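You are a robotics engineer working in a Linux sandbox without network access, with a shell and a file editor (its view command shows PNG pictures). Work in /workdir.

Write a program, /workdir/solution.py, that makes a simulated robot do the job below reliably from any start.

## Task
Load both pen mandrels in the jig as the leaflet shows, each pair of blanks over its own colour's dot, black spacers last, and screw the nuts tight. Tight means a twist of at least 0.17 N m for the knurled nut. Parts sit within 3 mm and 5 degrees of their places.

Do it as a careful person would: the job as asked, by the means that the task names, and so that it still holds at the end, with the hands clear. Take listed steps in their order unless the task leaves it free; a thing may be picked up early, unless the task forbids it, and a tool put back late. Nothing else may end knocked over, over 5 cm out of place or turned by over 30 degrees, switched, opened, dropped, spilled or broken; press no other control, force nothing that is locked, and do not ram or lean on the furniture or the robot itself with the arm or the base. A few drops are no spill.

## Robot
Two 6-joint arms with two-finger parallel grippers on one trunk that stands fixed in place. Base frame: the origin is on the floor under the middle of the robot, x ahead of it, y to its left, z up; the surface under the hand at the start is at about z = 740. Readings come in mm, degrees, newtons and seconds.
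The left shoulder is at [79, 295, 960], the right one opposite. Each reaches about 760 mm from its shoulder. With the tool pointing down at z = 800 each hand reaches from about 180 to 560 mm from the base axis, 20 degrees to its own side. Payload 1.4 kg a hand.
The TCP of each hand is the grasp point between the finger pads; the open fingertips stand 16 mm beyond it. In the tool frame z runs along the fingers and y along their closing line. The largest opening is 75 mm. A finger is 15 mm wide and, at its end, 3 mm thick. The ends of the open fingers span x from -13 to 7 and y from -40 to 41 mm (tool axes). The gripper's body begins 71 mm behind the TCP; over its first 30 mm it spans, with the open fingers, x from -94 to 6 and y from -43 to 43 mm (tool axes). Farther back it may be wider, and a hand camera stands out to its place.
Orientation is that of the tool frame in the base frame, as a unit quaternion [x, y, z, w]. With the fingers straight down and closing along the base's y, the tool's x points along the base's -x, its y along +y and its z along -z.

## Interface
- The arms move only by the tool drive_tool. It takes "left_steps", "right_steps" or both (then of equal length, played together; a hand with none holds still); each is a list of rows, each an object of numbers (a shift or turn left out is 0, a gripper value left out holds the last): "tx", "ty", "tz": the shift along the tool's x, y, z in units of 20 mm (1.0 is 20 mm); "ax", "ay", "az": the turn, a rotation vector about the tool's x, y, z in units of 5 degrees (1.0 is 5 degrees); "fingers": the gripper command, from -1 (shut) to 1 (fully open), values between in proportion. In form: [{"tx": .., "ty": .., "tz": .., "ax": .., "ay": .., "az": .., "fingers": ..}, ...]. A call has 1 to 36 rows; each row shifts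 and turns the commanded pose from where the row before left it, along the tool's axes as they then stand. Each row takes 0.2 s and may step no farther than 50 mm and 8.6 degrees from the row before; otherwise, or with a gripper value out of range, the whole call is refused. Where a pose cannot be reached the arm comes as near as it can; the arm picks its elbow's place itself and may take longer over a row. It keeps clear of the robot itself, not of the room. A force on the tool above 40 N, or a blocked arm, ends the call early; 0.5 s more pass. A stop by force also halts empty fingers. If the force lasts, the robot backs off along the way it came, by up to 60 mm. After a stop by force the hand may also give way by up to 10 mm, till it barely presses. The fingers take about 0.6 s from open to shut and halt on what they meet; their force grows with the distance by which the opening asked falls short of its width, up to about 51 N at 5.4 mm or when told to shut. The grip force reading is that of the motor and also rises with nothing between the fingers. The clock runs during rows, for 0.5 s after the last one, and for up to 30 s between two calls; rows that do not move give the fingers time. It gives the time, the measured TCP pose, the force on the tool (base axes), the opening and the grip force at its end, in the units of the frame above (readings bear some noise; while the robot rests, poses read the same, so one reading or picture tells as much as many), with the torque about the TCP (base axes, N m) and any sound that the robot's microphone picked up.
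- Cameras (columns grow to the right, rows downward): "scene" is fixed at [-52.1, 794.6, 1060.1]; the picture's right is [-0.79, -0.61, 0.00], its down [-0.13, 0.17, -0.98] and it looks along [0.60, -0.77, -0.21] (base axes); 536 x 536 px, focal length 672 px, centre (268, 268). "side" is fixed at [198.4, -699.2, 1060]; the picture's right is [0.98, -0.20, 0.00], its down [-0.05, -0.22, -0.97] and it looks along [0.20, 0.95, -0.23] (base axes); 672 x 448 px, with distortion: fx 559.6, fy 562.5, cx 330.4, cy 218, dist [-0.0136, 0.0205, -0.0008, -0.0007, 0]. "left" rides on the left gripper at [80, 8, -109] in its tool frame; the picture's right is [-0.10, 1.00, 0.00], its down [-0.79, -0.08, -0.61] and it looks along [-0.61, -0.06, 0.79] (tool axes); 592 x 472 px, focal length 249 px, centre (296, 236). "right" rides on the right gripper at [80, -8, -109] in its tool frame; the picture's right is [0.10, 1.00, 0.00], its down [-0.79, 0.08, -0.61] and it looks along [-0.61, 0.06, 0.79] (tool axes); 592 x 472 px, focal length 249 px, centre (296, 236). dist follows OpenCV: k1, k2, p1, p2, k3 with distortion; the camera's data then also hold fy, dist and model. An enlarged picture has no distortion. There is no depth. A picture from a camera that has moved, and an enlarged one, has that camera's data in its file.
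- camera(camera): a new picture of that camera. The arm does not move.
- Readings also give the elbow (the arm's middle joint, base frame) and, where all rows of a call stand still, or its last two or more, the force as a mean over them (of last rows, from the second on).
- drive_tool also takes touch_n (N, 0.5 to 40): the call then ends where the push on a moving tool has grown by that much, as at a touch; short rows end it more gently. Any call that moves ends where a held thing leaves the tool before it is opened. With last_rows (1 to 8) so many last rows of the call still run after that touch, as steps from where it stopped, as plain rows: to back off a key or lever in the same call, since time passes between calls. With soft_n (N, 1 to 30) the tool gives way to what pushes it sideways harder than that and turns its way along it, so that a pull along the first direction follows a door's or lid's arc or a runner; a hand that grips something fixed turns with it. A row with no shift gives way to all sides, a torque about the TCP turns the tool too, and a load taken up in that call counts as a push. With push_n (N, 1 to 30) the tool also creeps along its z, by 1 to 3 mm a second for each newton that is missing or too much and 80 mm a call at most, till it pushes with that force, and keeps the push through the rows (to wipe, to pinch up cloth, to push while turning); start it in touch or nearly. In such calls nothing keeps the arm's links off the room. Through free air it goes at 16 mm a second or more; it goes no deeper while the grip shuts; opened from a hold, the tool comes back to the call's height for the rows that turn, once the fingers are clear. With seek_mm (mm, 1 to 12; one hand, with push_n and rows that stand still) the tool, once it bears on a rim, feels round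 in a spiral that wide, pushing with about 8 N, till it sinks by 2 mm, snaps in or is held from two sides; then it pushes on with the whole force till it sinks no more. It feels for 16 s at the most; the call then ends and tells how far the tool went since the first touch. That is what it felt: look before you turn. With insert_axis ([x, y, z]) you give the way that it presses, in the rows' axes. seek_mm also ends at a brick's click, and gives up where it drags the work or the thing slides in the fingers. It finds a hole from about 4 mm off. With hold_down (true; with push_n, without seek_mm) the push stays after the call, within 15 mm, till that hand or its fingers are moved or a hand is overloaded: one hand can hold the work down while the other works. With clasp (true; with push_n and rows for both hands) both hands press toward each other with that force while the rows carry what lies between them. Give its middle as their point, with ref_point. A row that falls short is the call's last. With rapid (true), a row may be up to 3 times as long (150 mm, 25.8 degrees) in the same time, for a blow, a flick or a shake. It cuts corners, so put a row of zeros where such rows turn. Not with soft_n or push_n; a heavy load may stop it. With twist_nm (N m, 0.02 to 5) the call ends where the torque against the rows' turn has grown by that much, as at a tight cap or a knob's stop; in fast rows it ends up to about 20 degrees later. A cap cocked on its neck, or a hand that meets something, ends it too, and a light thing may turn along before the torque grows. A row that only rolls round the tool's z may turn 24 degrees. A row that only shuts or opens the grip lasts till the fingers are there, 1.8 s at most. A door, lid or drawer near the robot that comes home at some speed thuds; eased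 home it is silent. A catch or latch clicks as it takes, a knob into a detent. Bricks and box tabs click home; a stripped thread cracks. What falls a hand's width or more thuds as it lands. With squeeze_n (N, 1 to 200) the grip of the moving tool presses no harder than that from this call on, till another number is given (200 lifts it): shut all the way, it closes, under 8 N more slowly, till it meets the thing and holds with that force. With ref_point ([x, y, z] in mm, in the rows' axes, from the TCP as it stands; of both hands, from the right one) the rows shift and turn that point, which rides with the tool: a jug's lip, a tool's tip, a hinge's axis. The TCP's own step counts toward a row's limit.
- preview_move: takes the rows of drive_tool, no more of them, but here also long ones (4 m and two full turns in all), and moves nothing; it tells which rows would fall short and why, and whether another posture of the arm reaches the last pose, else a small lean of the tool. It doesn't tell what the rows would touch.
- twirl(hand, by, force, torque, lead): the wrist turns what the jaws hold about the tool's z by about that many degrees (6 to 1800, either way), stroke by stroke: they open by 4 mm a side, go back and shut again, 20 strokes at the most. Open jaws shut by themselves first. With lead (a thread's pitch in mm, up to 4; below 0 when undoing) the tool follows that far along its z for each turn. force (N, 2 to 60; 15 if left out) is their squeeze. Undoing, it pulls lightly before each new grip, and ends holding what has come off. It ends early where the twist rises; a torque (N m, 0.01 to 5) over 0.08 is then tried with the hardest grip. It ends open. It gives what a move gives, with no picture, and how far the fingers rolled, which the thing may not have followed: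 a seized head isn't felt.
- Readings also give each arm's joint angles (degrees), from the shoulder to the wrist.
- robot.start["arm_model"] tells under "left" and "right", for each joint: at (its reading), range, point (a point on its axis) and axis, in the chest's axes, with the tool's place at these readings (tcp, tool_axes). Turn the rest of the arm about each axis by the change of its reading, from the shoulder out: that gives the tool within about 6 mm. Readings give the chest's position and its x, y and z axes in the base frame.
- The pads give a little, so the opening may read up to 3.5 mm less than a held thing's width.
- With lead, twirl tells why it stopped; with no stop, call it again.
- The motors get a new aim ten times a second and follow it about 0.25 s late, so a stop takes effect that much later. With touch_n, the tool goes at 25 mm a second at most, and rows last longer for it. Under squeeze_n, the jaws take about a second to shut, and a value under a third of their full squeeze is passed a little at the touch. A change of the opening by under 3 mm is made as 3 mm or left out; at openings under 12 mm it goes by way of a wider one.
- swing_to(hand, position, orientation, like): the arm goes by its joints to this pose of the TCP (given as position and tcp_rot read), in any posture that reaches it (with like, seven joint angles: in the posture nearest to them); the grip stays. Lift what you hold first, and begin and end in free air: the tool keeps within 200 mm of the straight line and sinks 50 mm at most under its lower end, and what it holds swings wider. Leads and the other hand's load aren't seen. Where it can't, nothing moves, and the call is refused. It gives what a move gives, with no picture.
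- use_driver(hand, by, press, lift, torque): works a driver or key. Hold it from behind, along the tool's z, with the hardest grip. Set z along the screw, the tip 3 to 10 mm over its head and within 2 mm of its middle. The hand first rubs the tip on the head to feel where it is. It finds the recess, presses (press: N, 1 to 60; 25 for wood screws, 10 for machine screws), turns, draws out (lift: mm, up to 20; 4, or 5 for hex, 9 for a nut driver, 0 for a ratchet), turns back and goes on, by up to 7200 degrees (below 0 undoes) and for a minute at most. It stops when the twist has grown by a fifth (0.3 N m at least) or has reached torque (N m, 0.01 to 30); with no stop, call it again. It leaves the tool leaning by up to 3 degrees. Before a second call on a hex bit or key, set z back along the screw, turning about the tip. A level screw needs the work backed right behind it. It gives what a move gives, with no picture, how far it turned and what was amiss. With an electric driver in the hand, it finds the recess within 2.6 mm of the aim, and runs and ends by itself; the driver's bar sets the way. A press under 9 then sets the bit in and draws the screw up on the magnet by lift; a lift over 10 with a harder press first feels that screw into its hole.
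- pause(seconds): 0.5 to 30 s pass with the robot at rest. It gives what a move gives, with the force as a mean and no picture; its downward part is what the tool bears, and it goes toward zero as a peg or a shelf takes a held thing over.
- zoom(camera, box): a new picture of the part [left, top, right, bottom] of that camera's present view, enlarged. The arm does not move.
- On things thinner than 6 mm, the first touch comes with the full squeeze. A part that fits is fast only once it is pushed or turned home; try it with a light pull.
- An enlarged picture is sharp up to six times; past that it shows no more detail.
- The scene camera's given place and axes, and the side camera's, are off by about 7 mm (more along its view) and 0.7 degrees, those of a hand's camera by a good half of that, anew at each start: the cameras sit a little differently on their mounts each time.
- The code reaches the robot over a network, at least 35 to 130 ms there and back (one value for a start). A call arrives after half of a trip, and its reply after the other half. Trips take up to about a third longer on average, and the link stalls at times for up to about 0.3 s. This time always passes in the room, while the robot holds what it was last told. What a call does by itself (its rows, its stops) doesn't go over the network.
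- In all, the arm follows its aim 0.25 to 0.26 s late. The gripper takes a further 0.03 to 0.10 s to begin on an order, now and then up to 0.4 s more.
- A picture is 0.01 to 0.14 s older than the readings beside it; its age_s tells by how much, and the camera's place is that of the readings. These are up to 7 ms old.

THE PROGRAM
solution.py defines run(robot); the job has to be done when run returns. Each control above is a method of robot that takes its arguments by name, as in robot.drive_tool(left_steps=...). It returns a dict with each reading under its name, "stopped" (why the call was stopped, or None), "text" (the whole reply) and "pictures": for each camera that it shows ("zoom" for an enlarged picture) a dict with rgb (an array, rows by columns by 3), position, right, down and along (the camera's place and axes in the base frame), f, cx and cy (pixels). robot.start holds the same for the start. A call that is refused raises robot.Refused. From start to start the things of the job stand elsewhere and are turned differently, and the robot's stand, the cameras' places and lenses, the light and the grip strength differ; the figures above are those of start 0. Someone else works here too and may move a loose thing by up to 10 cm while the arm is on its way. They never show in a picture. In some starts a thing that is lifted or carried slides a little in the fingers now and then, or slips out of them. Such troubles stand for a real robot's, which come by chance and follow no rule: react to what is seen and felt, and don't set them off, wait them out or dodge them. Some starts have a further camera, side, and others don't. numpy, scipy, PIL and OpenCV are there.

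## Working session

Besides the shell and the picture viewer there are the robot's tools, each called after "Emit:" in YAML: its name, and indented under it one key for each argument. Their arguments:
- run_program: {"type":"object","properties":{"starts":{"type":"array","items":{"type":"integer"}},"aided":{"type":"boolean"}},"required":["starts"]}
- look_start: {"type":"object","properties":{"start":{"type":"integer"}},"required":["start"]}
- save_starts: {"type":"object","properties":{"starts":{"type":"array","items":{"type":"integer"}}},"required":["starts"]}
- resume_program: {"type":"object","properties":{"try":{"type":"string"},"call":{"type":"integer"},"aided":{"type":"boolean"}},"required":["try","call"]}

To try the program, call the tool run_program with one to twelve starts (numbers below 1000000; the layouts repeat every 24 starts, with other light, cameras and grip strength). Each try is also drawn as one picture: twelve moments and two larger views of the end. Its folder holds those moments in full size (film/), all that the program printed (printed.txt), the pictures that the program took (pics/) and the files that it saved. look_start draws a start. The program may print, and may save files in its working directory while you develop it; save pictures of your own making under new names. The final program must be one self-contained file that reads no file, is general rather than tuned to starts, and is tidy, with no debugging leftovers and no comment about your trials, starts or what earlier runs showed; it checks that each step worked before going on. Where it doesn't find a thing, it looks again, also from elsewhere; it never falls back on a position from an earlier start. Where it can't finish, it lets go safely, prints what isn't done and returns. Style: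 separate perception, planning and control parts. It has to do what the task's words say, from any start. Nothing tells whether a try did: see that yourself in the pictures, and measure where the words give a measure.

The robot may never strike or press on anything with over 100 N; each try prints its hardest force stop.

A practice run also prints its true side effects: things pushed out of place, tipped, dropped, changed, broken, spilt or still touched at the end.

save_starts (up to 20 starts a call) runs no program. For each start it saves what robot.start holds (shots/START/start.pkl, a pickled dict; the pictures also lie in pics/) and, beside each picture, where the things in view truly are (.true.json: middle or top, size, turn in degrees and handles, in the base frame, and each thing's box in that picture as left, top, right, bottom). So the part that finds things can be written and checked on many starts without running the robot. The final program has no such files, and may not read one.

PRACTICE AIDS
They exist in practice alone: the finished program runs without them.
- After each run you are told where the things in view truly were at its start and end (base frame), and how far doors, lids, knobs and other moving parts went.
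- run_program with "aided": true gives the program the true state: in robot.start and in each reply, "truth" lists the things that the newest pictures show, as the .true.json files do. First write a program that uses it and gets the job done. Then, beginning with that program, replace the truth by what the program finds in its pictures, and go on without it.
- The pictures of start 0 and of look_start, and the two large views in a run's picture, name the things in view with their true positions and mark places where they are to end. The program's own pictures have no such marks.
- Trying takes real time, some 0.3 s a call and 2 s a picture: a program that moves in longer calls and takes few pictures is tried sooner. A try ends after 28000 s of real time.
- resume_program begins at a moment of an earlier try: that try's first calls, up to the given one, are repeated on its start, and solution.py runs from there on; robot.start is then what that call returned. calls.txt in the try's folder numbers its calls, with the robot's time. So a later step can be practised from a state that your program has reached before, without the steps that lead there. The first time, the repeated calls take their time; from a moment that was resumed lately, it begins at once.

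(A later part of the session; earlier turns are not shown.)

```bash
cd /workdir && cat src/d_planning.py
```

```text
# ======================================================================================
# Planning
# ======================================================================================

FAR = 60.0                                               # clearances count up to this


def finger_balls():
    """Balls (x, y, z, radius) that fill one finger; y counts from its inner face."""
    balls = []
    for z in (14, 10.5, 6, 0.5, -6, -14, -23, -34, -46, -58):
        radius = (3 + 0.36 * (16 - z)) / 2
        low, high = z - 20.5 + 1.4 * radius, 6.5 - radius
        balls += [(x, radius, z, radius) for x in np.linspace(low, high, int((high - low) / radius / 1.6) + 2)]
    return np.array(balls)


FINGER_BALLS = finger_balls()
HAND_BALLS = np.array([(x, y, -86, 17) for x in (-80, -56, -32, -8) for y in (-36, -12, 12, 36)]
                      + [(-43, 0, z, 35) for z in (-115, -145, -175)]
                      + [(x, 0, -125, 12) for x in (5, 25, 45, 65)])
CAMERA_BALL = np.array([0, 0, -10, 22.0])                # in the camera's axes


def prisms(body):
    """Rounded prisms (half x, half y, rounding, low, high) that bound a body."""
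    if body.kind == "jig":
        return [(*JIG_HALF, 0, 0, JIG_HEIGHT), (*JIG_FOOT, 0, 0, FOOT_HEIGHT)]
    if body.kind == "rack":
        return [(*RACK_HALF, 0, 0, RACK_HEIGHT), (*RACK_FOOT, 0, 0, FOOT_HEIGHT)]
    if body.kind == "mandrel":
        return [(0, 0, SHANK_RADIUS, 0, SHANK), (0, 0, COLLAR_FLAT * 1.15, SHANK, COLLAR_TOP),
                (0, 0, ROD_RADIUS, COLLAR_TOP, MANDREL)]
    radius, height = PARTS[body.kind]
    return [(radius, radius, 0, 0, height) if body.kind in BLANKS else (0, 0, radius, 0, height)]


def block(low, high):
    """An upright box as a solid."""
    return pose_of(np.add(low, high) / 2, np.eye(3)), np.subtract(high, low) / 2, 0.0


def solids_of(body):
    berth = 2.5 * (body.kind in BLANKS)                  # a blank tips over easily
    return [(pose_of(body.point([0, 0, (low + high) / 2]), body.axes), np.array([x, y, (high - low) / 2 + berth]),
             rounding + berth) for x, y, rounding, low, high in prisms(body)]


def column(place, radius, height=75.0):
    return pose_of(place + height / 2 * UP, np.eye(3)), np.array([0, 0, height / 2]), radius


def balls_of(body):
    """Balls that cover a body, in the frame that it is posed in."""
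    balls = []
    for x, y, rounding, low, high in prisms(body):
        radius = np.hypot(x, y) + rounding
        inset = min(radius, (high - low) / 2)
        for z in np.linspace(low + inset, high - inset, int((high - low) / (radius + 6)) + 1):
            balls.append((*body.point([0, 0, z]), radius))
    return np.array(balls)


def hulls_of(body):
    """Sets of points whose hulls cover a body."""
    return [body.point(np.vstack([arc(np.hypot(x, y) + rounding + 1, z, 12)[:, :3] for z in (low - 0.5, high + 0.5)]))
            for x, y, rounding, low, high in prisms(body)]


def distances(points, solids):
    """From each point to the nearest solid."""
    flat = points.reshape(-1, 3)
    nearest = np.full(len(flat), 2 * FAR)
    columns = np.ascontiguousarray(flat.T)
    for pose, half, rounding in solids:
        bounds = np.abs(pose[:3, :3]) @ (half + [rounding, rounding, 0]) + 1.5 * FAR
        near = np.flatnonzero((np.abs(columns - pose[:3, 3:]) < bounds[:, None]).all(0))
        x, y, z = np.abs(pose[:3, :3].T @ (columns[:, near] - pose[:3, 3:])) - half[:, None]
        side = np.hypot(np.maximum(x, 0), np.maximum(y, 0)) + np.minimum(np.maximum(x, y), 0) - rounding
        gap = np.hypot(np.maximum(side, 0), np.maximum(z, 0)) + np.minimum(np.maximum(side, z), 0)
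        nearest[near] = np.minimum(nearest[near], gap)
    return nearest.reshape(points.shape[:-1])


class World:
    """What is known to be on the table."""
    STAND = [block((-200, -420, 770), (160, 420, 850))]
    UNSEEN = [block((AREA[0][0], -1000, TABLE), (1200, 1000, TABLE + RACK_SEAT + MANDREL + 5))]

    def __init__(self):
        self.bodies, self.jig, self.clutter = [], None, list(self.UNSEEN)
        self.stacks, self.spots = [], None

    def solids(self, without=()):
        return self.STAND + self.clutter + [solid for body in self.bodies if body not in without
                                            for solid in solids_of(body)]

    def of_kind(self, *kinds):
        return [body for body in self.bodies if body.kind in kinds]

    def loose(self, *kinds):
        """Those that are not yet in the jig."""
        return [body for body in self.of_kind(*kinds) if not any(body in stack.bodies for stack in self.stacks)]

    def changed(self, without, added=()):
        other = copy(self)
        other.bodies = [body for body in self.bodies if body not in without] + list(added)
        return other

    def mark_spots(self):
        """Places to put a part down at: those amid the things that stand on the table."""
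        known = np.array([body.at[:2] for body in self.bodies], np.float32)
        grid = np.stack(np.meshgrid(*[np.arange(*ends, 20.0) for ends in AREA], TABLE), -1).reshape(-1, 3)
        hull = cv2.convexHull(known)
        self.spots = grid[[cv2.pointPolygonTest(hull, (x, y), True) > 5 for x, y, _ in grid]]


def arm_balls(chain, joints, gap, load=None):
    """Centres and radii of balls that cover forearm, hand and load."""
    links = chain.links(joints)
    fingers = FINGER_BALLS + [0, gap / 2, 0, 0]
    camera = [*carried(chain.mount(), CAMERA_BALL[None, :3])[0], CAMERA_BALL[3]]
    balls = np.vstack([fingers, fingers * [1, -1, 1, 1], HAND_BALLS, camera] + ([balls_of(load)] if load else []))
    elbow, wrist, knuckle, palm = np.moveaxis(chain.riding(links, chain.points)[..., 2:, :], -2, 0)
    limb = [wrist + share * (elbow - wrist) for share in (0, 0.17, 0.34, 0.5)] + [knuckle + (knuckle - palm) / 3]
    centres = carried(links[..., 5, :, :] @ chain.tool, balls[:, :3])
    return np.concatenate([centres, np.stack(limb, -2)], -2), np.r_[balls[:, 3], [46] * len(limb)]


def clearance(chain, joints, solids, gap, load=None, table=True):
    """How far the arm, with this opening and load, stays from the solids and from the table."""
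    centres, radii = arm_balls(chain, joints, gap, load)
    room = distances(centres, solids) - radii
    above = centres[..., 2] - radii - TABLE
    above[..., :0 if table else 2 * len(FINGER_BALLS)] = FAR
    return np.minimum(np.minimum(room, above).min(-1), FAR)


# ---- Ways through free air -------------------------------------------------------------

LEVERS = np.array([9.0, 9.0, 7.0, 4.5, 3.5, 2.5])        # mm that a degree of each joint may move the hand


def span(a, b):
    return np.linalg.norm((a - b) * LEVERS, axis=-1)


def route(chain, start, goal, solids, gap, load=None, margin=22.0):
    """Joint poses from start to goal that keep the margin, or as much of it as their ends allow."""
    ends = clearance(chain, np.array([start, goal]), solids, gap, load)
    places = chain.pose(np.array([start, goal]))[:, :3, 3]

    def free(joints):
        away = np.linalg.norm(chain.pose(joints)[:, None, :3, 3] - places, axis=-1)
        return clearance(chain, joints, solids, gap, load) >= np.minimum(margin, (ends - 1.5 + 0.08 * away).min(1))

    def passable(a, b):
        return free(np.linspace(a, b, int(span(a, b) / 14) + 3)[1:-1]).all()

    if passable(start, goal):
        return [start, goal]
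    random = np.random.default_rng(0)
    for count in (150, 500):
        share = np.clip(random.uniform(-0.5, 1.5, (count, 1)), 0, 1)
        scatter = random.normal(size=(count, 6)) * random.uniform(3, 30, (count, 1)) * [0.5, 1, 1, 1, 0.7, 0.5]
        nodes = np.clip(start + share * (goal - start) + scatter + np.abs(scatter[:, 1:2]) * [0, -0.5, 0, 0, 0, 0],
                        *chain.limits.T)
        nodes = np.vstack([start, goal, nodes[clearance(chain, nodes, solids, gap, load) > margin]])
        costs, checked = span(nodes[:, None], nodes) + 40, set()
        for _ in range(count):
            before = dijkstra(costs, indices=1, return_predecessors=True)[1]
            if before[0] < 0:
                break
            way = [0]
            while way[-1] != 1:
                way.append(before[way[-1]])
            for a, b in zip(way, way[1:]):
                if (a, b) not in checked and not passable(nodes[a], nodes[b]):
                    costs[a, b] = costs[b, a] = 0
                    break
                checked.add((a, b))
            else:
                return list(nodes[way])
    return None


def paced(way, step):
    """Joint poses along a way, at most step apart, easing in and out."""
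    lengths = np.r_[0, np.cumsum([max(span(a, b), np.abs(a - b).sum() * step / 7.5) for a, b in zip(way, way[1:])])]
    marks = [0.0]
    while marks[-1] < lengths[-1] or len(marks) < 2:
        corner = np.abs(lengths - marks[-1]).min()
        marks.append(min(lengths[-1], marks[-1] + min(step, step / 3 + corner / 2)))
    return np.stack([np.interp(marks[1:], lengths, column) for column in np.transpose(way)], -1)


# ---- Places to look from ---------------------------------------------------------------

def in_sight(chain, joints, points, solids):
    """How well each pose's wide view would show each point, from 0 to 1."""
    cameras = chain.pose(joints) @ chain.mount()
    rays = points - cameras[:, None, :3, 3]
    local, length = rays @ cameras[:, :3, :3], np.linalg.norm(rays, axis=-1)
    across, down = np.moveaxis(local[..., :2] / np.maximum(local[..., 2:], 1), -1, 0)
    quality = ((np.abs(across) < 1.08) & (down > -0.86) & (down < -0.2)
               & (rays[..., 2] < -0.42 * length)) * np.clip((620 - length) / 200, 0, 1)
    rows, columns = np.nonzero(quality)
    toward = rays[rows, columns] / rays[rows, columns][:, 2:]
    for rise in (12, 32, 55):
        quality[rows, columns] *= distances(points[columns] + rise * toward, solids) > 4
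    return quality


def viewpoints(chain, world, count, lowest, tilts, random):
    """Random poses in free air, with the hand no lower than lowest and leaning within tilts."""
    azimuth, reach = random.uniform(-85, 85, count), random.uniform(230, 600, count)
    places = chain.points[0] * [1, 1, 0] + heading(azimuth) * reach[:, None]
    places[:, 2] = random.uniform(lowest, 1060, count)
    axes = tool_axes(azimuth + random.normal(0, 22, count), random.uniform(*tilts, count),
                     random.normal(0, 1, count) * random.choice([10, 50], count))
    joints, reached = chain.solve(pose_of(places, axes), rounds=10)
    joints = joints[reached]
    return joints[clearance(chain, joints, world.solids(), FULL_GAP) > 28]


# ---- Grips and transfers ---------------------------------------------------------------

AZIMUTHS = np.arange(0.0, 360.0, 10.0)
STAND_OFF = 45.0                                         # from where the hand comes to a rod, and leaves it
JAW_ROOM = 6.0                                           # between each open finger and the thing


@dataclass(frozen=True)
class Grip:
    """The tool leans by tilt from a thing's axis; its point pinch lies on that axis at height."""
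    tilt: float
    height: float
    pinch: tuple
    cost: float = 0.0

    def tool(self, azimuth):
        """The tool's pose in the thing's axes."""
        axes = tool_axes(azimuth, self.tilt)
        return pose_of(self.height * UP - axes @ self.pinch, axes)


def grips_for(body, steep=False):
    """The grips with which a thing can be fitted; with steep, also those that only serve to move it."""
    if body.kind == "mandrel":
        return [Grip(tilt, height, (-1, 0, 3), abs(tilt - 62) / 10 + (height - 105) / 40)
                for tilt in (57, 62, 68, 75) for height in (105, 135)]
    if body.kind in BLANKS:
        return [Grip(tilt, height, (0, 0, 7), abs(tilt - 48) / (40 if steep else 8) + abs(height - 30) / 10)
                for tilt, height in ((4, 34), (17, 34)) * steep + ((30, 30), (37, 30), (43, 30), (48, 30), (52, 38), (43, 38), (57, 42))]
    lift = 1.5 if body.kind == "spacer" else 0.0
    return [Grip(tilt, 8.2 + lift - (tilt < 20), (1.5, 0, 12), abs(tilt - 45) / (40 if steep else 8))
            for tilt in (4, 15) * steep + (25, 32, 39, 45, 49)]


WRENCH_GRIPS = [Grip(tilt, 5.5, (-2, 0, 5), abs(tilt - 45) / 10) for tilt in (39, 45, 52, 60)]


def width_of(body):
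    return 2 * (ROD_RADIUS if body.kind == "mandrel" else PARTS[body.kind][0])


def forward(poses):
    """The level direction in which the fingers point."""
    return unit(np.cross(poses[..., :3, 1], UP))


def slack_of(chain, joints):
    return np.minimum(joints - chain.limits[:, 0], chain.limits[:, 1] - joints).min(-1)


def stance_costs(chain, poses, stages, solids, gap):
    """What it costs to work at each tool pose, by way of stages (back, up, least room); inf if barred."""
    costs, rows = np.zeros(poses.shape[:-2]), np.ones(poses.shape[:-2], bool)
    joints = chain.guess(poses)
    for back, up, least in stages:
        joints[rows], reached = chain.solve(shifted(poses[rows], up * UP - back * forward(poses[rows])), joints[rows], 10)
        rows[rows] = reached
        if not rows.any():
            break
        room = clearance(chain, joints[rows], solids, gap, table=False)
        slack = slack_of(chain, joints[rows])
        costs[rows] += 6 / np.clip(room - least + 1, 0.1, 14) + 3 / (np.minimum(slack, 15) + 1)
        rows[rows] = (room > least) & (slack > 1)
        if not rows.any():
            break
    stretch = np.maximum(level_distance(poses[..., :3, 3], chain.points[0]) - 500, 0) / 90
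    return np.where(rows, costs + (np.abs(joints[..., 4] - 90) / 45) ** 2 + stretch ** 2, np.inf)


def hidden_share(chain, poses, body, solids):
    """How much of a part the solids hide from the camera at each tool pose."""
    eyes = (poses @ chain.mount())[..., None, :3, 3]
    radius, height = PARTS[body.kind]
    marks = body.point(np.vstack([arc(radius, z, 4)[:, :3] for z in (1, height / 2, height)]))
    shares = np.linspace(0.05, 0.85, 18)[:, None, None, None, None]
    return (distances(marks + shares * (eyes - marks), solids) < 2).any(0).mean(-1)


def hover_height(body, grip):
    """How far above its grip the hand first stops."""
    return body.height - grip.height + 22


def pick_costs(chain, world, body, grips):
    """Costs of taking a body up, or of putting it down, by grip and azimuth."""
    solids, costs = world.solids([body]), np.full((len(grips), len(AZIMUTHS)), np.inf)
    columns = AZIMUTHS % (90 if body.kind in BLANKS else 10) == 0
    poses = body.pose @ np.array([grip.tool(AZIMUTHS[columns]) for grip in grips])
    if body.kind == "mandrel":
        stages, hidden = ((0, 0, 8), (STAND_OFF, 0, 8), (0, RACK_HEIGHT, 8)), 0.0
    else:
        high = np.array([hover_height(body, grip) for grip in grips])
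        stages = ((0, 0, 3), (0, high.max() / 2, 3), (0, high.max(), 9))
        hidden = hidden_share(chain, shifted(poses, high[:, None, None] * UP), body, solids)
        hidden = np.where(hidden > 0.3, np.inf, 10 * hidden) + 2 * hidden_share(chain, poses, body, solids)
    costs[:, columns] = stance_costs(chain, poses, stages, solids, width_of(body) + 2 * JAW_ROOM) + hidden
    return costs + np.c_[[grip.cost for grip in grips]]


def clockwise_runs(costs):
    """For how many azimuths in a row, clockwise from each, the costs stay low."""
    return np.cumprod([np.roll(costs < 9, k, -1) for k in range(16)], 0).sum(0)


def fit_costs(chain, world, body, grips, stack):
    """Costs of fitting a body at its place in the jig, by grip and by azimuth from the jig's x."""
    poses = pose_of(stack.entry(body), world.jig.axes) @ np.array([grip.tool(AZIMUTHS) for grip in grips])
    depth = min(stack.entry(body)[2] - stack.seat(body)[2], 80)
    solids = world.solids((body, *stack.bodies))
    stages = ((0, 32, 10), (0, 0, 10), (0, -depth / 2, 8), (0, -depth, 6), (STAND_OFF, -depth, 8))
    costs = stance_costs(chain, poses, stages, solids, width_of(body) + 2 * JAW_ROOM)
    if body.kind in BLANKS:
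        costs += 6 * (AZIMUTHS % 90 > 0) + np.abs(wrap(AZIMUTHS, 90)) / 10
    if body.kind == "nut":                               # its first turn should be a long one
        steps = clockwise_runs(costs)
        costs = np.where(steps > 4, costs / 2 + (16 - steps) / 3, np.inf)
    return costs


def feeling_round(radius):
    """Level offsets to try in turn: none at first, then round a circle."""
    return [np.zeros(3), *(radius * heading(np.array([180.0, 0, 90, 270, 135, 315, 45, 225])))]


def free_depth(arm, pose, most, world):
    """How far the hand can sink from a pose, with a rod between its fingers."""
    depths = np.arange(most, 0, -2.0)[::-1]
    joints, reached = arm.chain.solve(shifted(pose, -np.outer(depths, UP)), arm.joints)
    free = reached & (clearance(arm.chain, joints, world.solids(), arm.gap + 8) > 3.5)
    return depths[np.cumprod(free) > 0].max(initial=0.0)


def free_turn(arm, pose, centre, solids):
    """How far the hand can swing from a pose, clockwise round the upright through centre."""
    angles = -np.arange(3.0, 160, 3)
    joints, reached = arm.chain.solve(swung(pose, centre, angles))
    free = (reached & (slack_of(arm.chain, joints) > 2) & (np.abs(joints[:, 4] - 90) < 60)
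            & (clearance(arm.chain, joints, solids, 50) > 8))
    return angles[np.cumprod(free) > 0].min(initial=0.0)


def best_wrench(arms, world, stack):
    """The arm, grip and azimuth from which a nut on its rod can be turned farthest at a stroke."""
    nut, options = stack.bodies[-1], []
    poses = pose_of(nut.at, np.eye(3)) @ np.array([grip.tool(AZIMUTHS) for grip in WRENCH_GRIPS])
    for arm in arms:
        costs = stance_costs(arm.chain, poses, ((0, 0, 8), (0, -8, 8), (STAND_OFF, 0, 8)), world.solids(stack.bodies), 50)
        costs = costs / 3 - clockwise_runs(costs) + np.c_[[grip.cost for grip in WRENCH_GRIPS]]
        grip, azimuth = np.unravel_index(costs.argmin(), costs.shape)
        options.append((costs.min(), arm, WRENCH_GRIPS[grip], AZIMUTHS[azimuth]))
    return min(options, key=lambda option: option[0])[1:]


class Stack:
    """One socket of the jig and what stands in it, from the mandrel up."""

    def __init__(self, jig, side):
        self.colour, self.bodies = jig.colours[side > 0], []
        self.socket, self.tight = jig.point([0, side * SOCKET_OFFSET, JIG_HEIGHT]), False

    @property
    def needs(self):
        """The kind of thing that comes next; None when all are on."""
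        kind = (*ORDER, None)[len(self.bodies)]
        return self.colour if kind == "blank" else kind

    def shift(self, change):
        for body in self.bodies:
            body.at = body.at + change

    def entry(self, body):
        """Where the body's lower face meets the socket or the rod."""
        return self.bodies[0].top if self.bodies and body.kind != "mandrel" else self.socket

    def seat(self, body):
        if body.kind == "mandrel":
            return self.socket - (SHANK + SOCKET_DEPTH) * UP
        return self.bodies[0].point([0, 0, COLLAR_TOP + sum(part.height for part in self.bodies[1:])])


@dataclass(eq=False)
class Transfer:
    """One arm takes a body with a grip and brings it to a stack, or to a spot on the table."""
    arm: object
    body: Body
    grip: Grip
    taking: float                                        # azimuths, in the body's and in the goal's axes
    leaving: float
    goal: object
    cost: float


def best_transfer(arm, body, grips, taking, leaving, goal):
    """The cheapest pairing of the costs of taking a body and of leaving it."""
    costs = taking[:, :, None] + leaving[:, None, :]
    if body.kind == "mandrel":                           # its hexagon has to meet the socket's
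        costs = costs + np.where((AZIMUTHS[:, None] - AZIMUTHS - HEX_TURN) % 60 == 0, 0, np.inf)
    grip, first, second = np.unravel_index(costs.argmin(), costs.shape)
    return Transfer(arm, body, grips[grip], AZIMUTHS[first], AZIMUTHS[second], goal, costs.min())


def cheapest(transfers):
    return min((each for each in transfers if each and each.cost < np.inf), key=lambda each: each.cost, default=None)


def direct_transfer(arms, world, bodies, stack):
    """The best way to bring one of the bodies to the stack in one go; None if there is none."""
    options = []
    for arm, body in product(arms, bodies):
        grips = grips_for(body)
        taking = pick_costs(arm.chain, world, body, grips)
        if np.isfinite(taking).any():
            options.append(best_transfer(arm, body, grips, taking, fit_costs(arm.chain, world, body, grips, stack), stack))
    return cheapest(options)


def within_reach(arms, world, body):
    return any(np.isfinite(pick_costs(arm.chain, world, body, grips_for(body, True))).any() for arm in arms)


def relay(arms, world, body, suits):
    """A way to move a part to a free spot, where suits(world, part) holds; None if there is none."""
    grips = grips_for(body, True)
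    takings = [(arm, pick_costs(arm.chain, world, body, grips)) for arm in arms]
    takings = [(arm, taking) for arm, taking in takings if np.isfinite(taking).any()]
    room = distances(world.spots + 8 * UP, world.solids([body]))
    merit = np.minimum(room, 70) - level_distance(world.spots, world.jig.point([-140, 0, 0])) / 8
    spots, found = world.spots[np.argsort(-merit)][room[np.argsort(-merit)] > 30][:60 * len(takings)], []
    for spot, yaw in product(spots, (0, 30, -30) if body.kind in BLANKS else (0,)):
        moved = replace(body, at=spot, axes=yawed(world.jig.yaw + yaw))
        after = world.changed([body], [moved])
        option = cheapest(best_transfer(arm, body, grips, taking, pick_costs(arm.chain, after, moved, grips), moved)
                          for arm, taking in takings)
        if option and suits(after, moved):
            found.append(option)
        if len(found) > 3:
            break
    return cheapest(found)


def clear_way(arms, world, body):
    """A way to move one of the neighbours that keep the hand from a part."""
    near = sorted((other for other in world.loose(*PARTS) if other is not body),
                  key=lambda other: level_distance(other.at, body.at))[:7]
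    for count in (1, 2, 3, len(near)):
        for group in combinations(near, count):
            if within_reach(arms, world.changed(group), body):
                option = cheapest(relay(arms, world, other, lambda after, _: within_reach(arms, after.changed(group), body))
                                  for other in group)
                if option:
                    return option
    return None


def bring_out(arms, world, bodies, stacks):
    """A step toward having one of these parts where it can be taken to one of the stacks."""
    def suits(after, moved):
        direct = cheapest(direct_transfer(arms, after, [moved], stack) for stack in stacks)
        return direct is not None and direct.cost < 16

    return (cheapest(relay(arms, world, body, suits) for body in bodies)
            or cheapest(clear_way(arms, world, body) for body in bodies if not within_reach(arms, world, body)))


def shut_in(arms, world):
    """The parts that the hands could no longer get at with the mandrels in the jig, and the world as it then is."""
    later = world.changed(world.loose("mandrel", *PARTS))
    later.stacks = [copy(stack) for stack in world.stacks]
    for stack in later.stacks:
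        if not stack.bodies:
            mandrel = Body("mandrel", np.zeros(3))
            stack.bodies = [replace(mandrel, at=stack.seat(mandrel))]
            later.bodies += stack.bodies
    return [part for part in world.loose(*PARTS) if not within_reach(arms, later, part)], later


def next_transfer(arms, world):
    """What to move next, going through the leaflet's steps on both mandrels in turn."""
    level = min(len(stack.bodies) for stack in world.stacks)
    stacks = [stack for stack in world.stacks if len(stack.bodies) == level]
    if level == 0:
        parts, later = shut_in(arms, world)
        for part in parts:
            early = bring_out(arms, world, [part], later.stacks)
            if early:
                return early
    option = cheapest(direct_transfer(arms, world, world.loose(stack.needs), stack) for stack in stacks)
    if option is None and level > 0:
        option = cheapest(bring_out(arms, world, world.loose(stack.needs), [stack]) for stack in stacks)
    return option
```

```bash
cd /workdir && cat src/e_control.py src/f_survey.py
```

```text
# ======================================================================================
# Control
# ======================================================================================

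# Degrees by which each joint trails its aim: without load, for each N m of load, and to one side.
FRICTION = np.array([0.37, 0.65, 1.0, 0.75, 0.85, 0.85])
LOAD_FRICTION = np.array([0, 0.095, 0, 0.25, 0, 0])
BIAS = np.array([0.0, -0.35, -0.1, 0.0, 0.0, 0.0])
COMPLIANCE = np.array([0, 0.6, 0.7, 5, 5, 5])             # degrees for each N m that a held thing adds
STICTION = np.array([0.45, 0.6, 0.45, 0.4, 0.4, 0.35])
TAP_GAIN = np.array([0.45, 0.38, 0.48, 0.4, 0.42, 0.38])   # how far a joint follows a tap of one row
GEAR_PLAY = 0.15


class Stopped(Trouble):
    """The robot ended a move early."""


class Arm:
    """One arm with its hand and camera."""

    def __init__(self, robot, side, world):
        self.robot, self.side, self.world = robot, side, world
        self.chain = Chain(robot.start, side)
        self.play, self.joints, self.load = np.zeros(6), self.chain.zero, None
        self.stiction = np.array([STICTION] * 2)         # downward and upward, as last felt
        self.drift = np.zeros(6)                         # by how much moves have lately missed
        self.read(robot.start)
        self.aim = self.joints
        self.command = self.chain.read_pose(self.joints)

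    # ---- Readings

    def read(self, reply):
        self.reply = reply
        pose = pose_of(self.reading("position"), Rotation.from_quat(self.reading("tcp_rot")).as_matrix())
        self.moved_to(self.chain.joints_at(pose, self.reading("joint angles")[JOINTS], [0.05] * 3 + [0.1] * 3))

    def reading(self, name):
        return np.array(self.reply[f"{self.side}_{name}"], float)

    def moved_to(self, joints):
        self.play = np.clip(self.play + (joints - self.joints) / GEAR_PLAY, -1, 1)
        self.joints = joints

    gap = property(lambda self: float(self.reading("finger_gap")))
    pose = property(lambda self: self.chain.pose(self.joints, self.play))
    held = property(lambda self: self.load.posed(self.pose @ self.load.pose))

    def view(self, box):
        """An enlarged picture, with the camera where it truly is."""
        view = View(self.robot.zoom(camera=self.side, box=[int(edge) for edge in box])["pictures"]["zoom"])
        tool = view.pose @ np.linalg.inv(self.chain.read_mount)
        self.moved_to(self.chain.joints_at(tool, self.joints, [0.05] * 3 + [0.01] * 3))
        view.pose = self.pose @ self.chain.mount()
        return view

    def wide_view(self):
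        """The half of the picture that the hand leaves free, at twice the size."""
        width, height = self.frame.size // 2
        left, right = self.view((0, 0, width, height)), self.view((width, 0, 2 * width, height))
        gain = np.median((left.rgb[:, -1] + 1.0) / (right.rgb[:, 0] + 1.0), 0)
        halves = [left.rgb / np.maximum(gain, 1), right.rgb * np.minimum(gain, 1)]
        left.rgb, left.pose = np.hstack(halves).round().astype(np.uint8), right.pose
        return left

    def close_view(self, points, border=8.0):
        """An enlarged picture of these points, with a border in mm."""
        frame = self.frame
        pixels = frame.project(points)
        reach = np.ptp(pixels, axis=0) / 2 + border * frame.focal / frame.depth(points).min()
        half = frame.size / 2 * np.clip((2 * reach / frame.size).max(), 1 / 6, 1)
        middle = np.clip((pixels.min(0) + pixels.max(0)) / 2, half, frame.size - half)
        return self.view(np.r_[middle - half, middle + half].round())

    @property
    def frame(self):
        """The camera as it now stands, without a new picture."""
        view = copy(self.chain.lens)
        view.pose = self.pose @ self.chain.mount()
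        return view

    # ---- Moves

    def rows_to(self, aim):
        """The rows that take the commanded pose to these joint aims."""
        goal, rows = self.chain.read_pose(aim), []
        shift, turn = np.split(difference(goal, self.command), 2)
        count = int(max(np.linalg.norm(shift) / 49, np.linalg.norm(turn) / 8.5)) + 1
        for _ in range(count):
            values = np.r_[shift @ self.command[:3, :3] / 20, turn @ self.command[:3, :3] / 5] / count
            rows.append(dict(zip(("tx", "ty", "tz", "ax", "ay", "az"), values.tolist())))
            self.command = pose_of(self.command[:3, 3] + shift / count, turned(turn / count) @ self.command[:3, :3])
        self.command, self.aim = goal, aim
        self.moved_to(np.clip(self.joints, aim - 3.5 * FRICTION, aim + 3.5 * FRICTION))
        return rows

    def drive(self, aims, **options):
        """Go through joint aims, a row each."""
        self.send([row for aim in aims for row in self.rows_to(aim)], **options)

    def send(self, rows, **options):
        for first in range(0, len(rows), 36):
            self.read(self.robot.drive_tool(**{f"{self.side}_steps": rows[first:first + 36]}, **options))
            stopped = self.reply["stopped"] or any("out of reach" in key for key in self.reply) and "out of reach"
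            if stopped:
                self.aim, self.command = self.joints, self.chain.read_pose(self.joints)
                self.resync()
                raise Stopped(f"the {self.side} arm was stopped: {stopped}")

    def resync(self):
        """Tell the arm its commanded pose outright; rows only tell it steps, whose errors add up."""
        with suppress(self.robot.Refused):
            self.read(self.robot.swing_to(hand=self.side, position=self.command[:3, 3].tolist(),
                                          orientation=Rotation.from_matrix(self.command[:3, :3]).as_quat().tolist(),
                                          like=self.reading("joint angles").tolist()))

    def friction(self, joints):
        return FRICTION + LOAD_FRICTION * np.abs(self.chain.loads(joints))

    def bias(self, joints):
        """The middle of the friction's band: the aim that leaves each joint free of it."""
        if self.load is None:
            return BIAS + self.drift
        lifts = np.degrees(self.chain.jacobian(self.chain.links(joints), self.load.middle)[..., 2, :]) / 1000
        return BIAS + self.drift + COMPLIANCE * WEIGHTS[self.load.kind] * lifts

    def glide(self, way, rest=2, **options):
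        """Go through joint poses, a row each, with aims that lead them by the friction."""
        way = np.vstack([way] + [way[-1]] * rest)
        leads = [np.clip((self.aim - self.bias(self.joints) - self.joints) / self.friction(self.joints), -1, 1)]
        for step in np.diff(way, axis=0, prepend=[self.joints]):
            leads.append(np.clip(leads[-1] + step / 0.15, -1, 1))
        self.drive(way + self.bias(way) + leads[1:] * self.friction(way), **options)

    def tap(self, wanted):
        """Move the joints by small angles: a short, strong aim breaks their friction."""
        before, way = self.joints, np.sign(wanted)
        index = (way > 0).astype(int), np.arange(6)
        middle = before + self.bias(before)
        kick = way * (self.friction(before) + self.stiction[index]) + wanted / TAP_GAIN
        self.drive([middle, middle + kick, middle + wanted, middle + wanted], rapid=True)
        short = (np.abs(wanted) - (self.joints - before) * way) * np.abs(way)
        stuck = (short > 0.85 * np.abs(wanted)) & (way != 0)
        self.stiction[index] = np.clip(self.stiction[index] + 0.1 * stuck + np.clip(short, -0.25, 0.1) / 2, -0.3, 1.5)

    def miss(self, goal, point=(0, 0, 0)):
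        """The shift of a point of the tool, and the turn, that would take the tool to the goal."""
        offset = pose_of(point, np.eye(3))
        return difference(goal @ offset, self.pose @ offset)

    def settle(self, goal, level, upright, turn=1.0, point=(0, 0, 0), tries=16):
        """Bring the tool within these tolerances of the goal; tells whether that was reached."""
        allowed = np.array([level, level, upright, turn, turn, turn])
        for _ in range(tries):
            miss = self.miss(goal, point) / allowed
            if np.linalg.norm(miss) < 1:
                return True
            slope = self.chain.jacobian(self.chain.links(self.joints), point) / allowed[:, None]
            effects = np.linalg.norm(slope, axis=0)
            wanted = np.linalg.solve(slope.T @ slope + np.diag(0.03 * effects ** 2 + 0.3), slope.T @ miss)
            if np.abs(wanted).max() > 1.0:
                self.follow([self.reach(goal)], 12)
            else:
                worth = np.abs(wanted) * effects
                self.tap(np.clip(wanted, -0.5, 0.5) * (worth > min(0.3, worth.max() / 2)))
        return np.linalg.norm(self.miss(goal, point) / allowed) < 1

    def follow(self, way, step=45.0, rest=2):
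        self.glide(paced([self.joints, *way], step), rest)

    def straight(self, *goals, step=9.0, **options):
        """Move the tool along straight lines through these poses."""
        pose, poses = self.pose, []
        for goal in goals:
            change = difference(goal, pose)
            count = int(np.linalg.norm(change * TURN_WEIGHT) / step) + 2
            shares = np.linspace(0, 1, count + 1)[1:, None]
            poses += list(pose_of(pose[:3, 3] + shares * change[:3], turned(shares * change[3:]) @ pose[:3, :3]))
            pose = goal
        way, reached = self.chain.solve(np.array(poses), self.joints)
        if not reached.all():
            raise Trouble(f"the {self.side} arm can't go straight to its goal")
        self.glide(way, **options)

    def nodded(self, joints, depth):
        """These joints, with the hand lowered by the shoulder alone."""
        return joints + [0, -depth / self.chain.jacobian(self.chain.links(joints))[2, 1], 0, 0, 0, 0]

    def nod(self, depth):
        """Lower the hand in a way that lets no other joint stray."""
        self.glide(np.linspace(self.joints, self.nodded(self.joints, depth), 6)[1:])

    def above(self, pose, depth):
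        """The pose from which a nod of that depth leads to this one."""
        return self.chain.pose(self.nodded(self.reach(pose), -depth))

    def swing(self, pose, centre, first, last, step=6.0, **options):
        """Turn the tool from a pose about the upright through centre, from one angle to another."""
        count = int(abs(last - first) / step) + 2
        angles = np.interp(np.arange(1.0, count + 1), [0, 1, count - 1, count], [0, 0.5, count - 1.5, count - 1]) / (count - 1)
        way, reached = self.chain.solve(swung(pose, centre, first + angles * (last - first)))
        if not reached.all():
            raise Trouble(f"the {self.side} arm can't swing round the nut")
        self.glide(way, **options)

    def back_off(self):
        """Out from between the things, by the way that leaves most room."""
        steps, options = np.linspace(0.2, 1, 5)[:, None], []
        for back, up in ((0, 50), (STAND_OFF, 0), (STAND_OFF, 20), (30, 45), (0, 20)):
            goals = shifted(self.pose, steps * (up * UP - back * forward(self.pose)))
            joints, reached = self.chain.solve(goals, self.joints)
            if reached.all():
                options.append((clearance(self.chain, joints, self.world.solids(), self.gap, self.load).sum(), goals[-1]))
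        if options:
            self.straight(max(options, key=lambda option: option[0])[1])

    def travel(self, goal):
        self.resync()
        way = route(self.chain, self.joints, goal, self.world.solids(), self.gap, self.load)
        if way is None:
            raise Trouble(f"the {self.side} arm has no free way")
        moving = np.abs(goal - way[-2]) > 1.5
        self.follow(way[1:])
        self.drift += 0.2 * np.clip(goal - self.joints, -1, 1) * moving

    def reach(self, pose):
        """Joint readings for a pose near the present one, or else in the usual posture."""
        for near in (self.joints, None)[::1 if level_distance(pose[:3, 3], self.pose[:3, 3]) < 100 else -1]:
            joints, reached = self.chain.solve(pose, near)
            if reached:
                return joints
        raise Trouble(f"the {self.side} arm can't reach its goal")

    def rise(self):
        """From the start, straight up to over the tallest thing."""
        place = self.pose[:3, 3] * [1, 1, 0] + (TABLE + 312) * UP
        axes = tool_axes(bearing(place - self.chain.points[0]), 22)
        self.follow([self.chain.solve(pose_of(place, axes), self.joints)[0]])

    def park(self):
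        """Out of the other arm's way."""
        outward = np.sign(self.chain.points[0, 1]) * 60
        place = self.chain.points[0] * [1, 1, 0] + 290 * heading(outward) + (TABLE + 315) * UP
        goal = self.chain.solve(pose_of(place, tool_axes(outward, 20)))[0]
        if span(goal, self.joints) > 60:
            self.travel(goal)

    # ---- Fingers

    def open(self, gap=FULL_GAP):
        self.load = None
        self.send([{"fingers": 2 * min(gap / FULL_GAP, 1.0) - 1}, {}])

    def shut(self, force):
        self.send([{"fingers": -1.0}, {}], squeeze_n=force)

class Survey:
    """Looks over the table with both hands, calibrates the arms and maps what it finds."""

    def __init__(self, arms, world):
        self.arms, self.world = arms, world
        self.shots, self.fingertips, self.places, self.calibrated = [], {}, [], False
        self.random = np.random.default_rng(0)
        cells = np.stack(np.meshgrid(*[np.arange(*ends, 30) for ends in AREA], [TABLE + 6]), -1).reshape(-1, 3)
        self.cells = cells[np.min([level_distance(cells, arm.chain.points[0]) for arm in arms], 0) < 700]
        self.unseen = np.ones(len(self.cells))

    def take_turn(self, arm):
        for other in self.arms:
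            if other is not arm:
                other.park()

    def shoot(self, arm):
        view = arm.wide_view()
        sightings = [(part.kind, view.project(part.middle), part.score, part.yaw) for part in find_parts(view, 0.52)]
        view.forget()
        self.unseen *= 1 - 0.75 * in_sight(arm.chain, arm.joints[None], self.cells, self.screens())[0]
        return Shot(arm.chain, arm.joints, arm.play, view, sightings)

    def screens(self):
        return [solid for body in self.world.of_kind("jig", "rack") for solid in solids_of(body)]

    def learn(self, arm):
        """Take a shot and let it correct the calibration."""
        known = [part for part, _ in gather(self.shots, 16)]
        self.shots.append(self.shoot(arm))
        if not self.calibrated:
            align(self.shots[-1], known)
            self.calibrate(22)

    def calibrate(self, tolerance):
        return adjust([arm.chain for arm in self.arms], self.shots, gather(self.shots, tolerance), self.fingertips)

    def interest(self):
        """What a look at each cell is worth: most where it is unseen and near to known parts."""
        known = [part.at for part, _ in gather(self.shots, 16)] + self.places
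        nearest = level_distance(self.cells[:, None], known or [[400.0, 0, TABLE]]).min(1)
        return self.unseen * (0.15 + np.exp(-(nearest / 170) ** 2))

    def go_to_best(self, arm, poses, merit):
        for index in np.argsort(-merit)[:8]:
            way = route(arm.chain, arm.joints, poses[index], self.world.solids(), arm.gap, arm.load)
            if way:
                return arm.follow(way[1:], rest=4)
        raise Trouble(f"the {arm.side} arm finds no place to look from")

    def explore(self, arm, looks):
        """Look from above at the parts of the table that have been seen least."""
        self.take_turn(arm)
        poses = viewpoints(arm.chain, self.world, 900, TABLE + 295, (8, 38), self.random)
        sight = in_sight(arm.chain, poses, self.cells, self.screens())
        for _ in range(looks):
            marks = np.array([part.middle for part, _ in gather(self.shots, 16)]).reshape(-1, 3)
            overlap = np.minimum(in_sight(arm.chain, poses, marks, self.screens()).sum(1), 4) + 0.5
            self.go_to_best(arm, poses, sight @ self.interest() * overlap)
            self.learn(arm)

    def refine(self, arm, looks):
        """Look at the parts from postures like those of the work, each unlike those before."""
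        self.take_turn(arm)
        poses = viewpoints(arm.chain, self.world, 900, TABLE + 130, (20, 48), self.random)
        marks = np.array([part.middle for part, members in gather(self.shots, 12) if len(members) > 1])
        sight = np.minimum(in_sight(arm.chain, poses, marks, self.screens()).sum(1), 7)
        for _ in range(looks):
            before = np.array([shot.joints for shot in self.shots if shot.chain is arm.chain])
            self.go_to_best(arm, poses, sight * np.linalg.norm(poses[:, None] - before, axis=-1).min(1) ** 0.7)
            self.learn(arm)

    def see_fingertips(self, arm):
        views = [shot.view for shot in self.shots if shot.chain is arm.chain]
        own = copy(views[0])
        own.pose = arm.chain.mount()
        self.fingertips[arm.chain] = find_fingertips(views, own.project(FINGERTIP * [[1, -1, 1], [1, 1, 1]]))

    def map_fixtures(self):
        views = [shot.view for shot in self.shots]
        jig, rack = find_jig(views), find_mandrels(views)
        if jig and rack:
            self.world.jig, self.world.bodies = jig, [jig, *rack]
        return bool(jig and rack)

    def map_parts(self):
        """Put the best-seen parts of each kind on the map; tells whether all are there."""
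        self.world.bodies = [body for body in self.world.bodies if body not in self.world.loose(*PARTS)]
        views = [shot.view for shot in self.shots]
        for part, members in sorted(gather(self.shots, 10), key=lambda group: -group[0].score):
            if (len(self.world.of_kind(part.kind)) < COUNTS[part.kind] and len(members) > 1
                    and all(level_distance(part.at, other.at) > 12 for other in self.world.bodies)):
                self.world.bodies.append(confirm(part, views, [3, 3, 0, 0, 0, 10 * (part.kind in BLANKS)], (3, 2, 2)))
        return len(self.world.of_kind(*PARTS)) == sum(COUNTS.values())

    def map_clutter(self):
        solids = [solid for body in self.world.bodies for solid in solids_of(body)]
        circles = find_clutter([shot.view for shot in self.shots], lambda cells: distances(cells + UP, solids) < 25)
        self.world.clutter = [column(place, radius + 20) for place, radius in circles]

    def review(self, lost):
        """Map the loose parts anew, after one was not where it should be."""
        self.places = [part.at for part in self.world.loose(*PARTS)] + [lost]
        self.shots, self.unseen = [], np.ones(len(self.cells))
        for attempt in range(5):
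            for arm in sorted(self.arms, key=lambda arm: level_distance(arm.pose[:3, 3], lost)):
                self.explore(arm, 2 if attempt else 3)
            if self.map_parts():
                return
        raise Trouble("a part was not found")

    def run(self):
        for arm in self.arms:
            arm.rise()
        for attempt in range(4):
            for arm in self.arms:
                self.explore(arm, 3 if attempt else 5)
            self.calibrate(14)
            if self.map_fixtures():
                break
        else:
            raise Trouble("the jig and the mandrels were not found")
        self.map_parts()
        self.map_clutter()
        for arm in self.arms[::-1]:
            self.refine(arm, 5)
            self.see_fingertips(arm)
        for attempt in range(4):
            self.calibrate(10)
            if self.map_fixtures() and self.map_parts():
                break
            for arm in self.arms:
                self.explore(arm, 2)
        else:
            raise Trouble("not all parts were found")
        self.map_clutter()
        self.world.mark_spots()
        self.world.stacks, self.calibrated = [Stack(self.world.jig, side) for side in (1, -1)], True
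```

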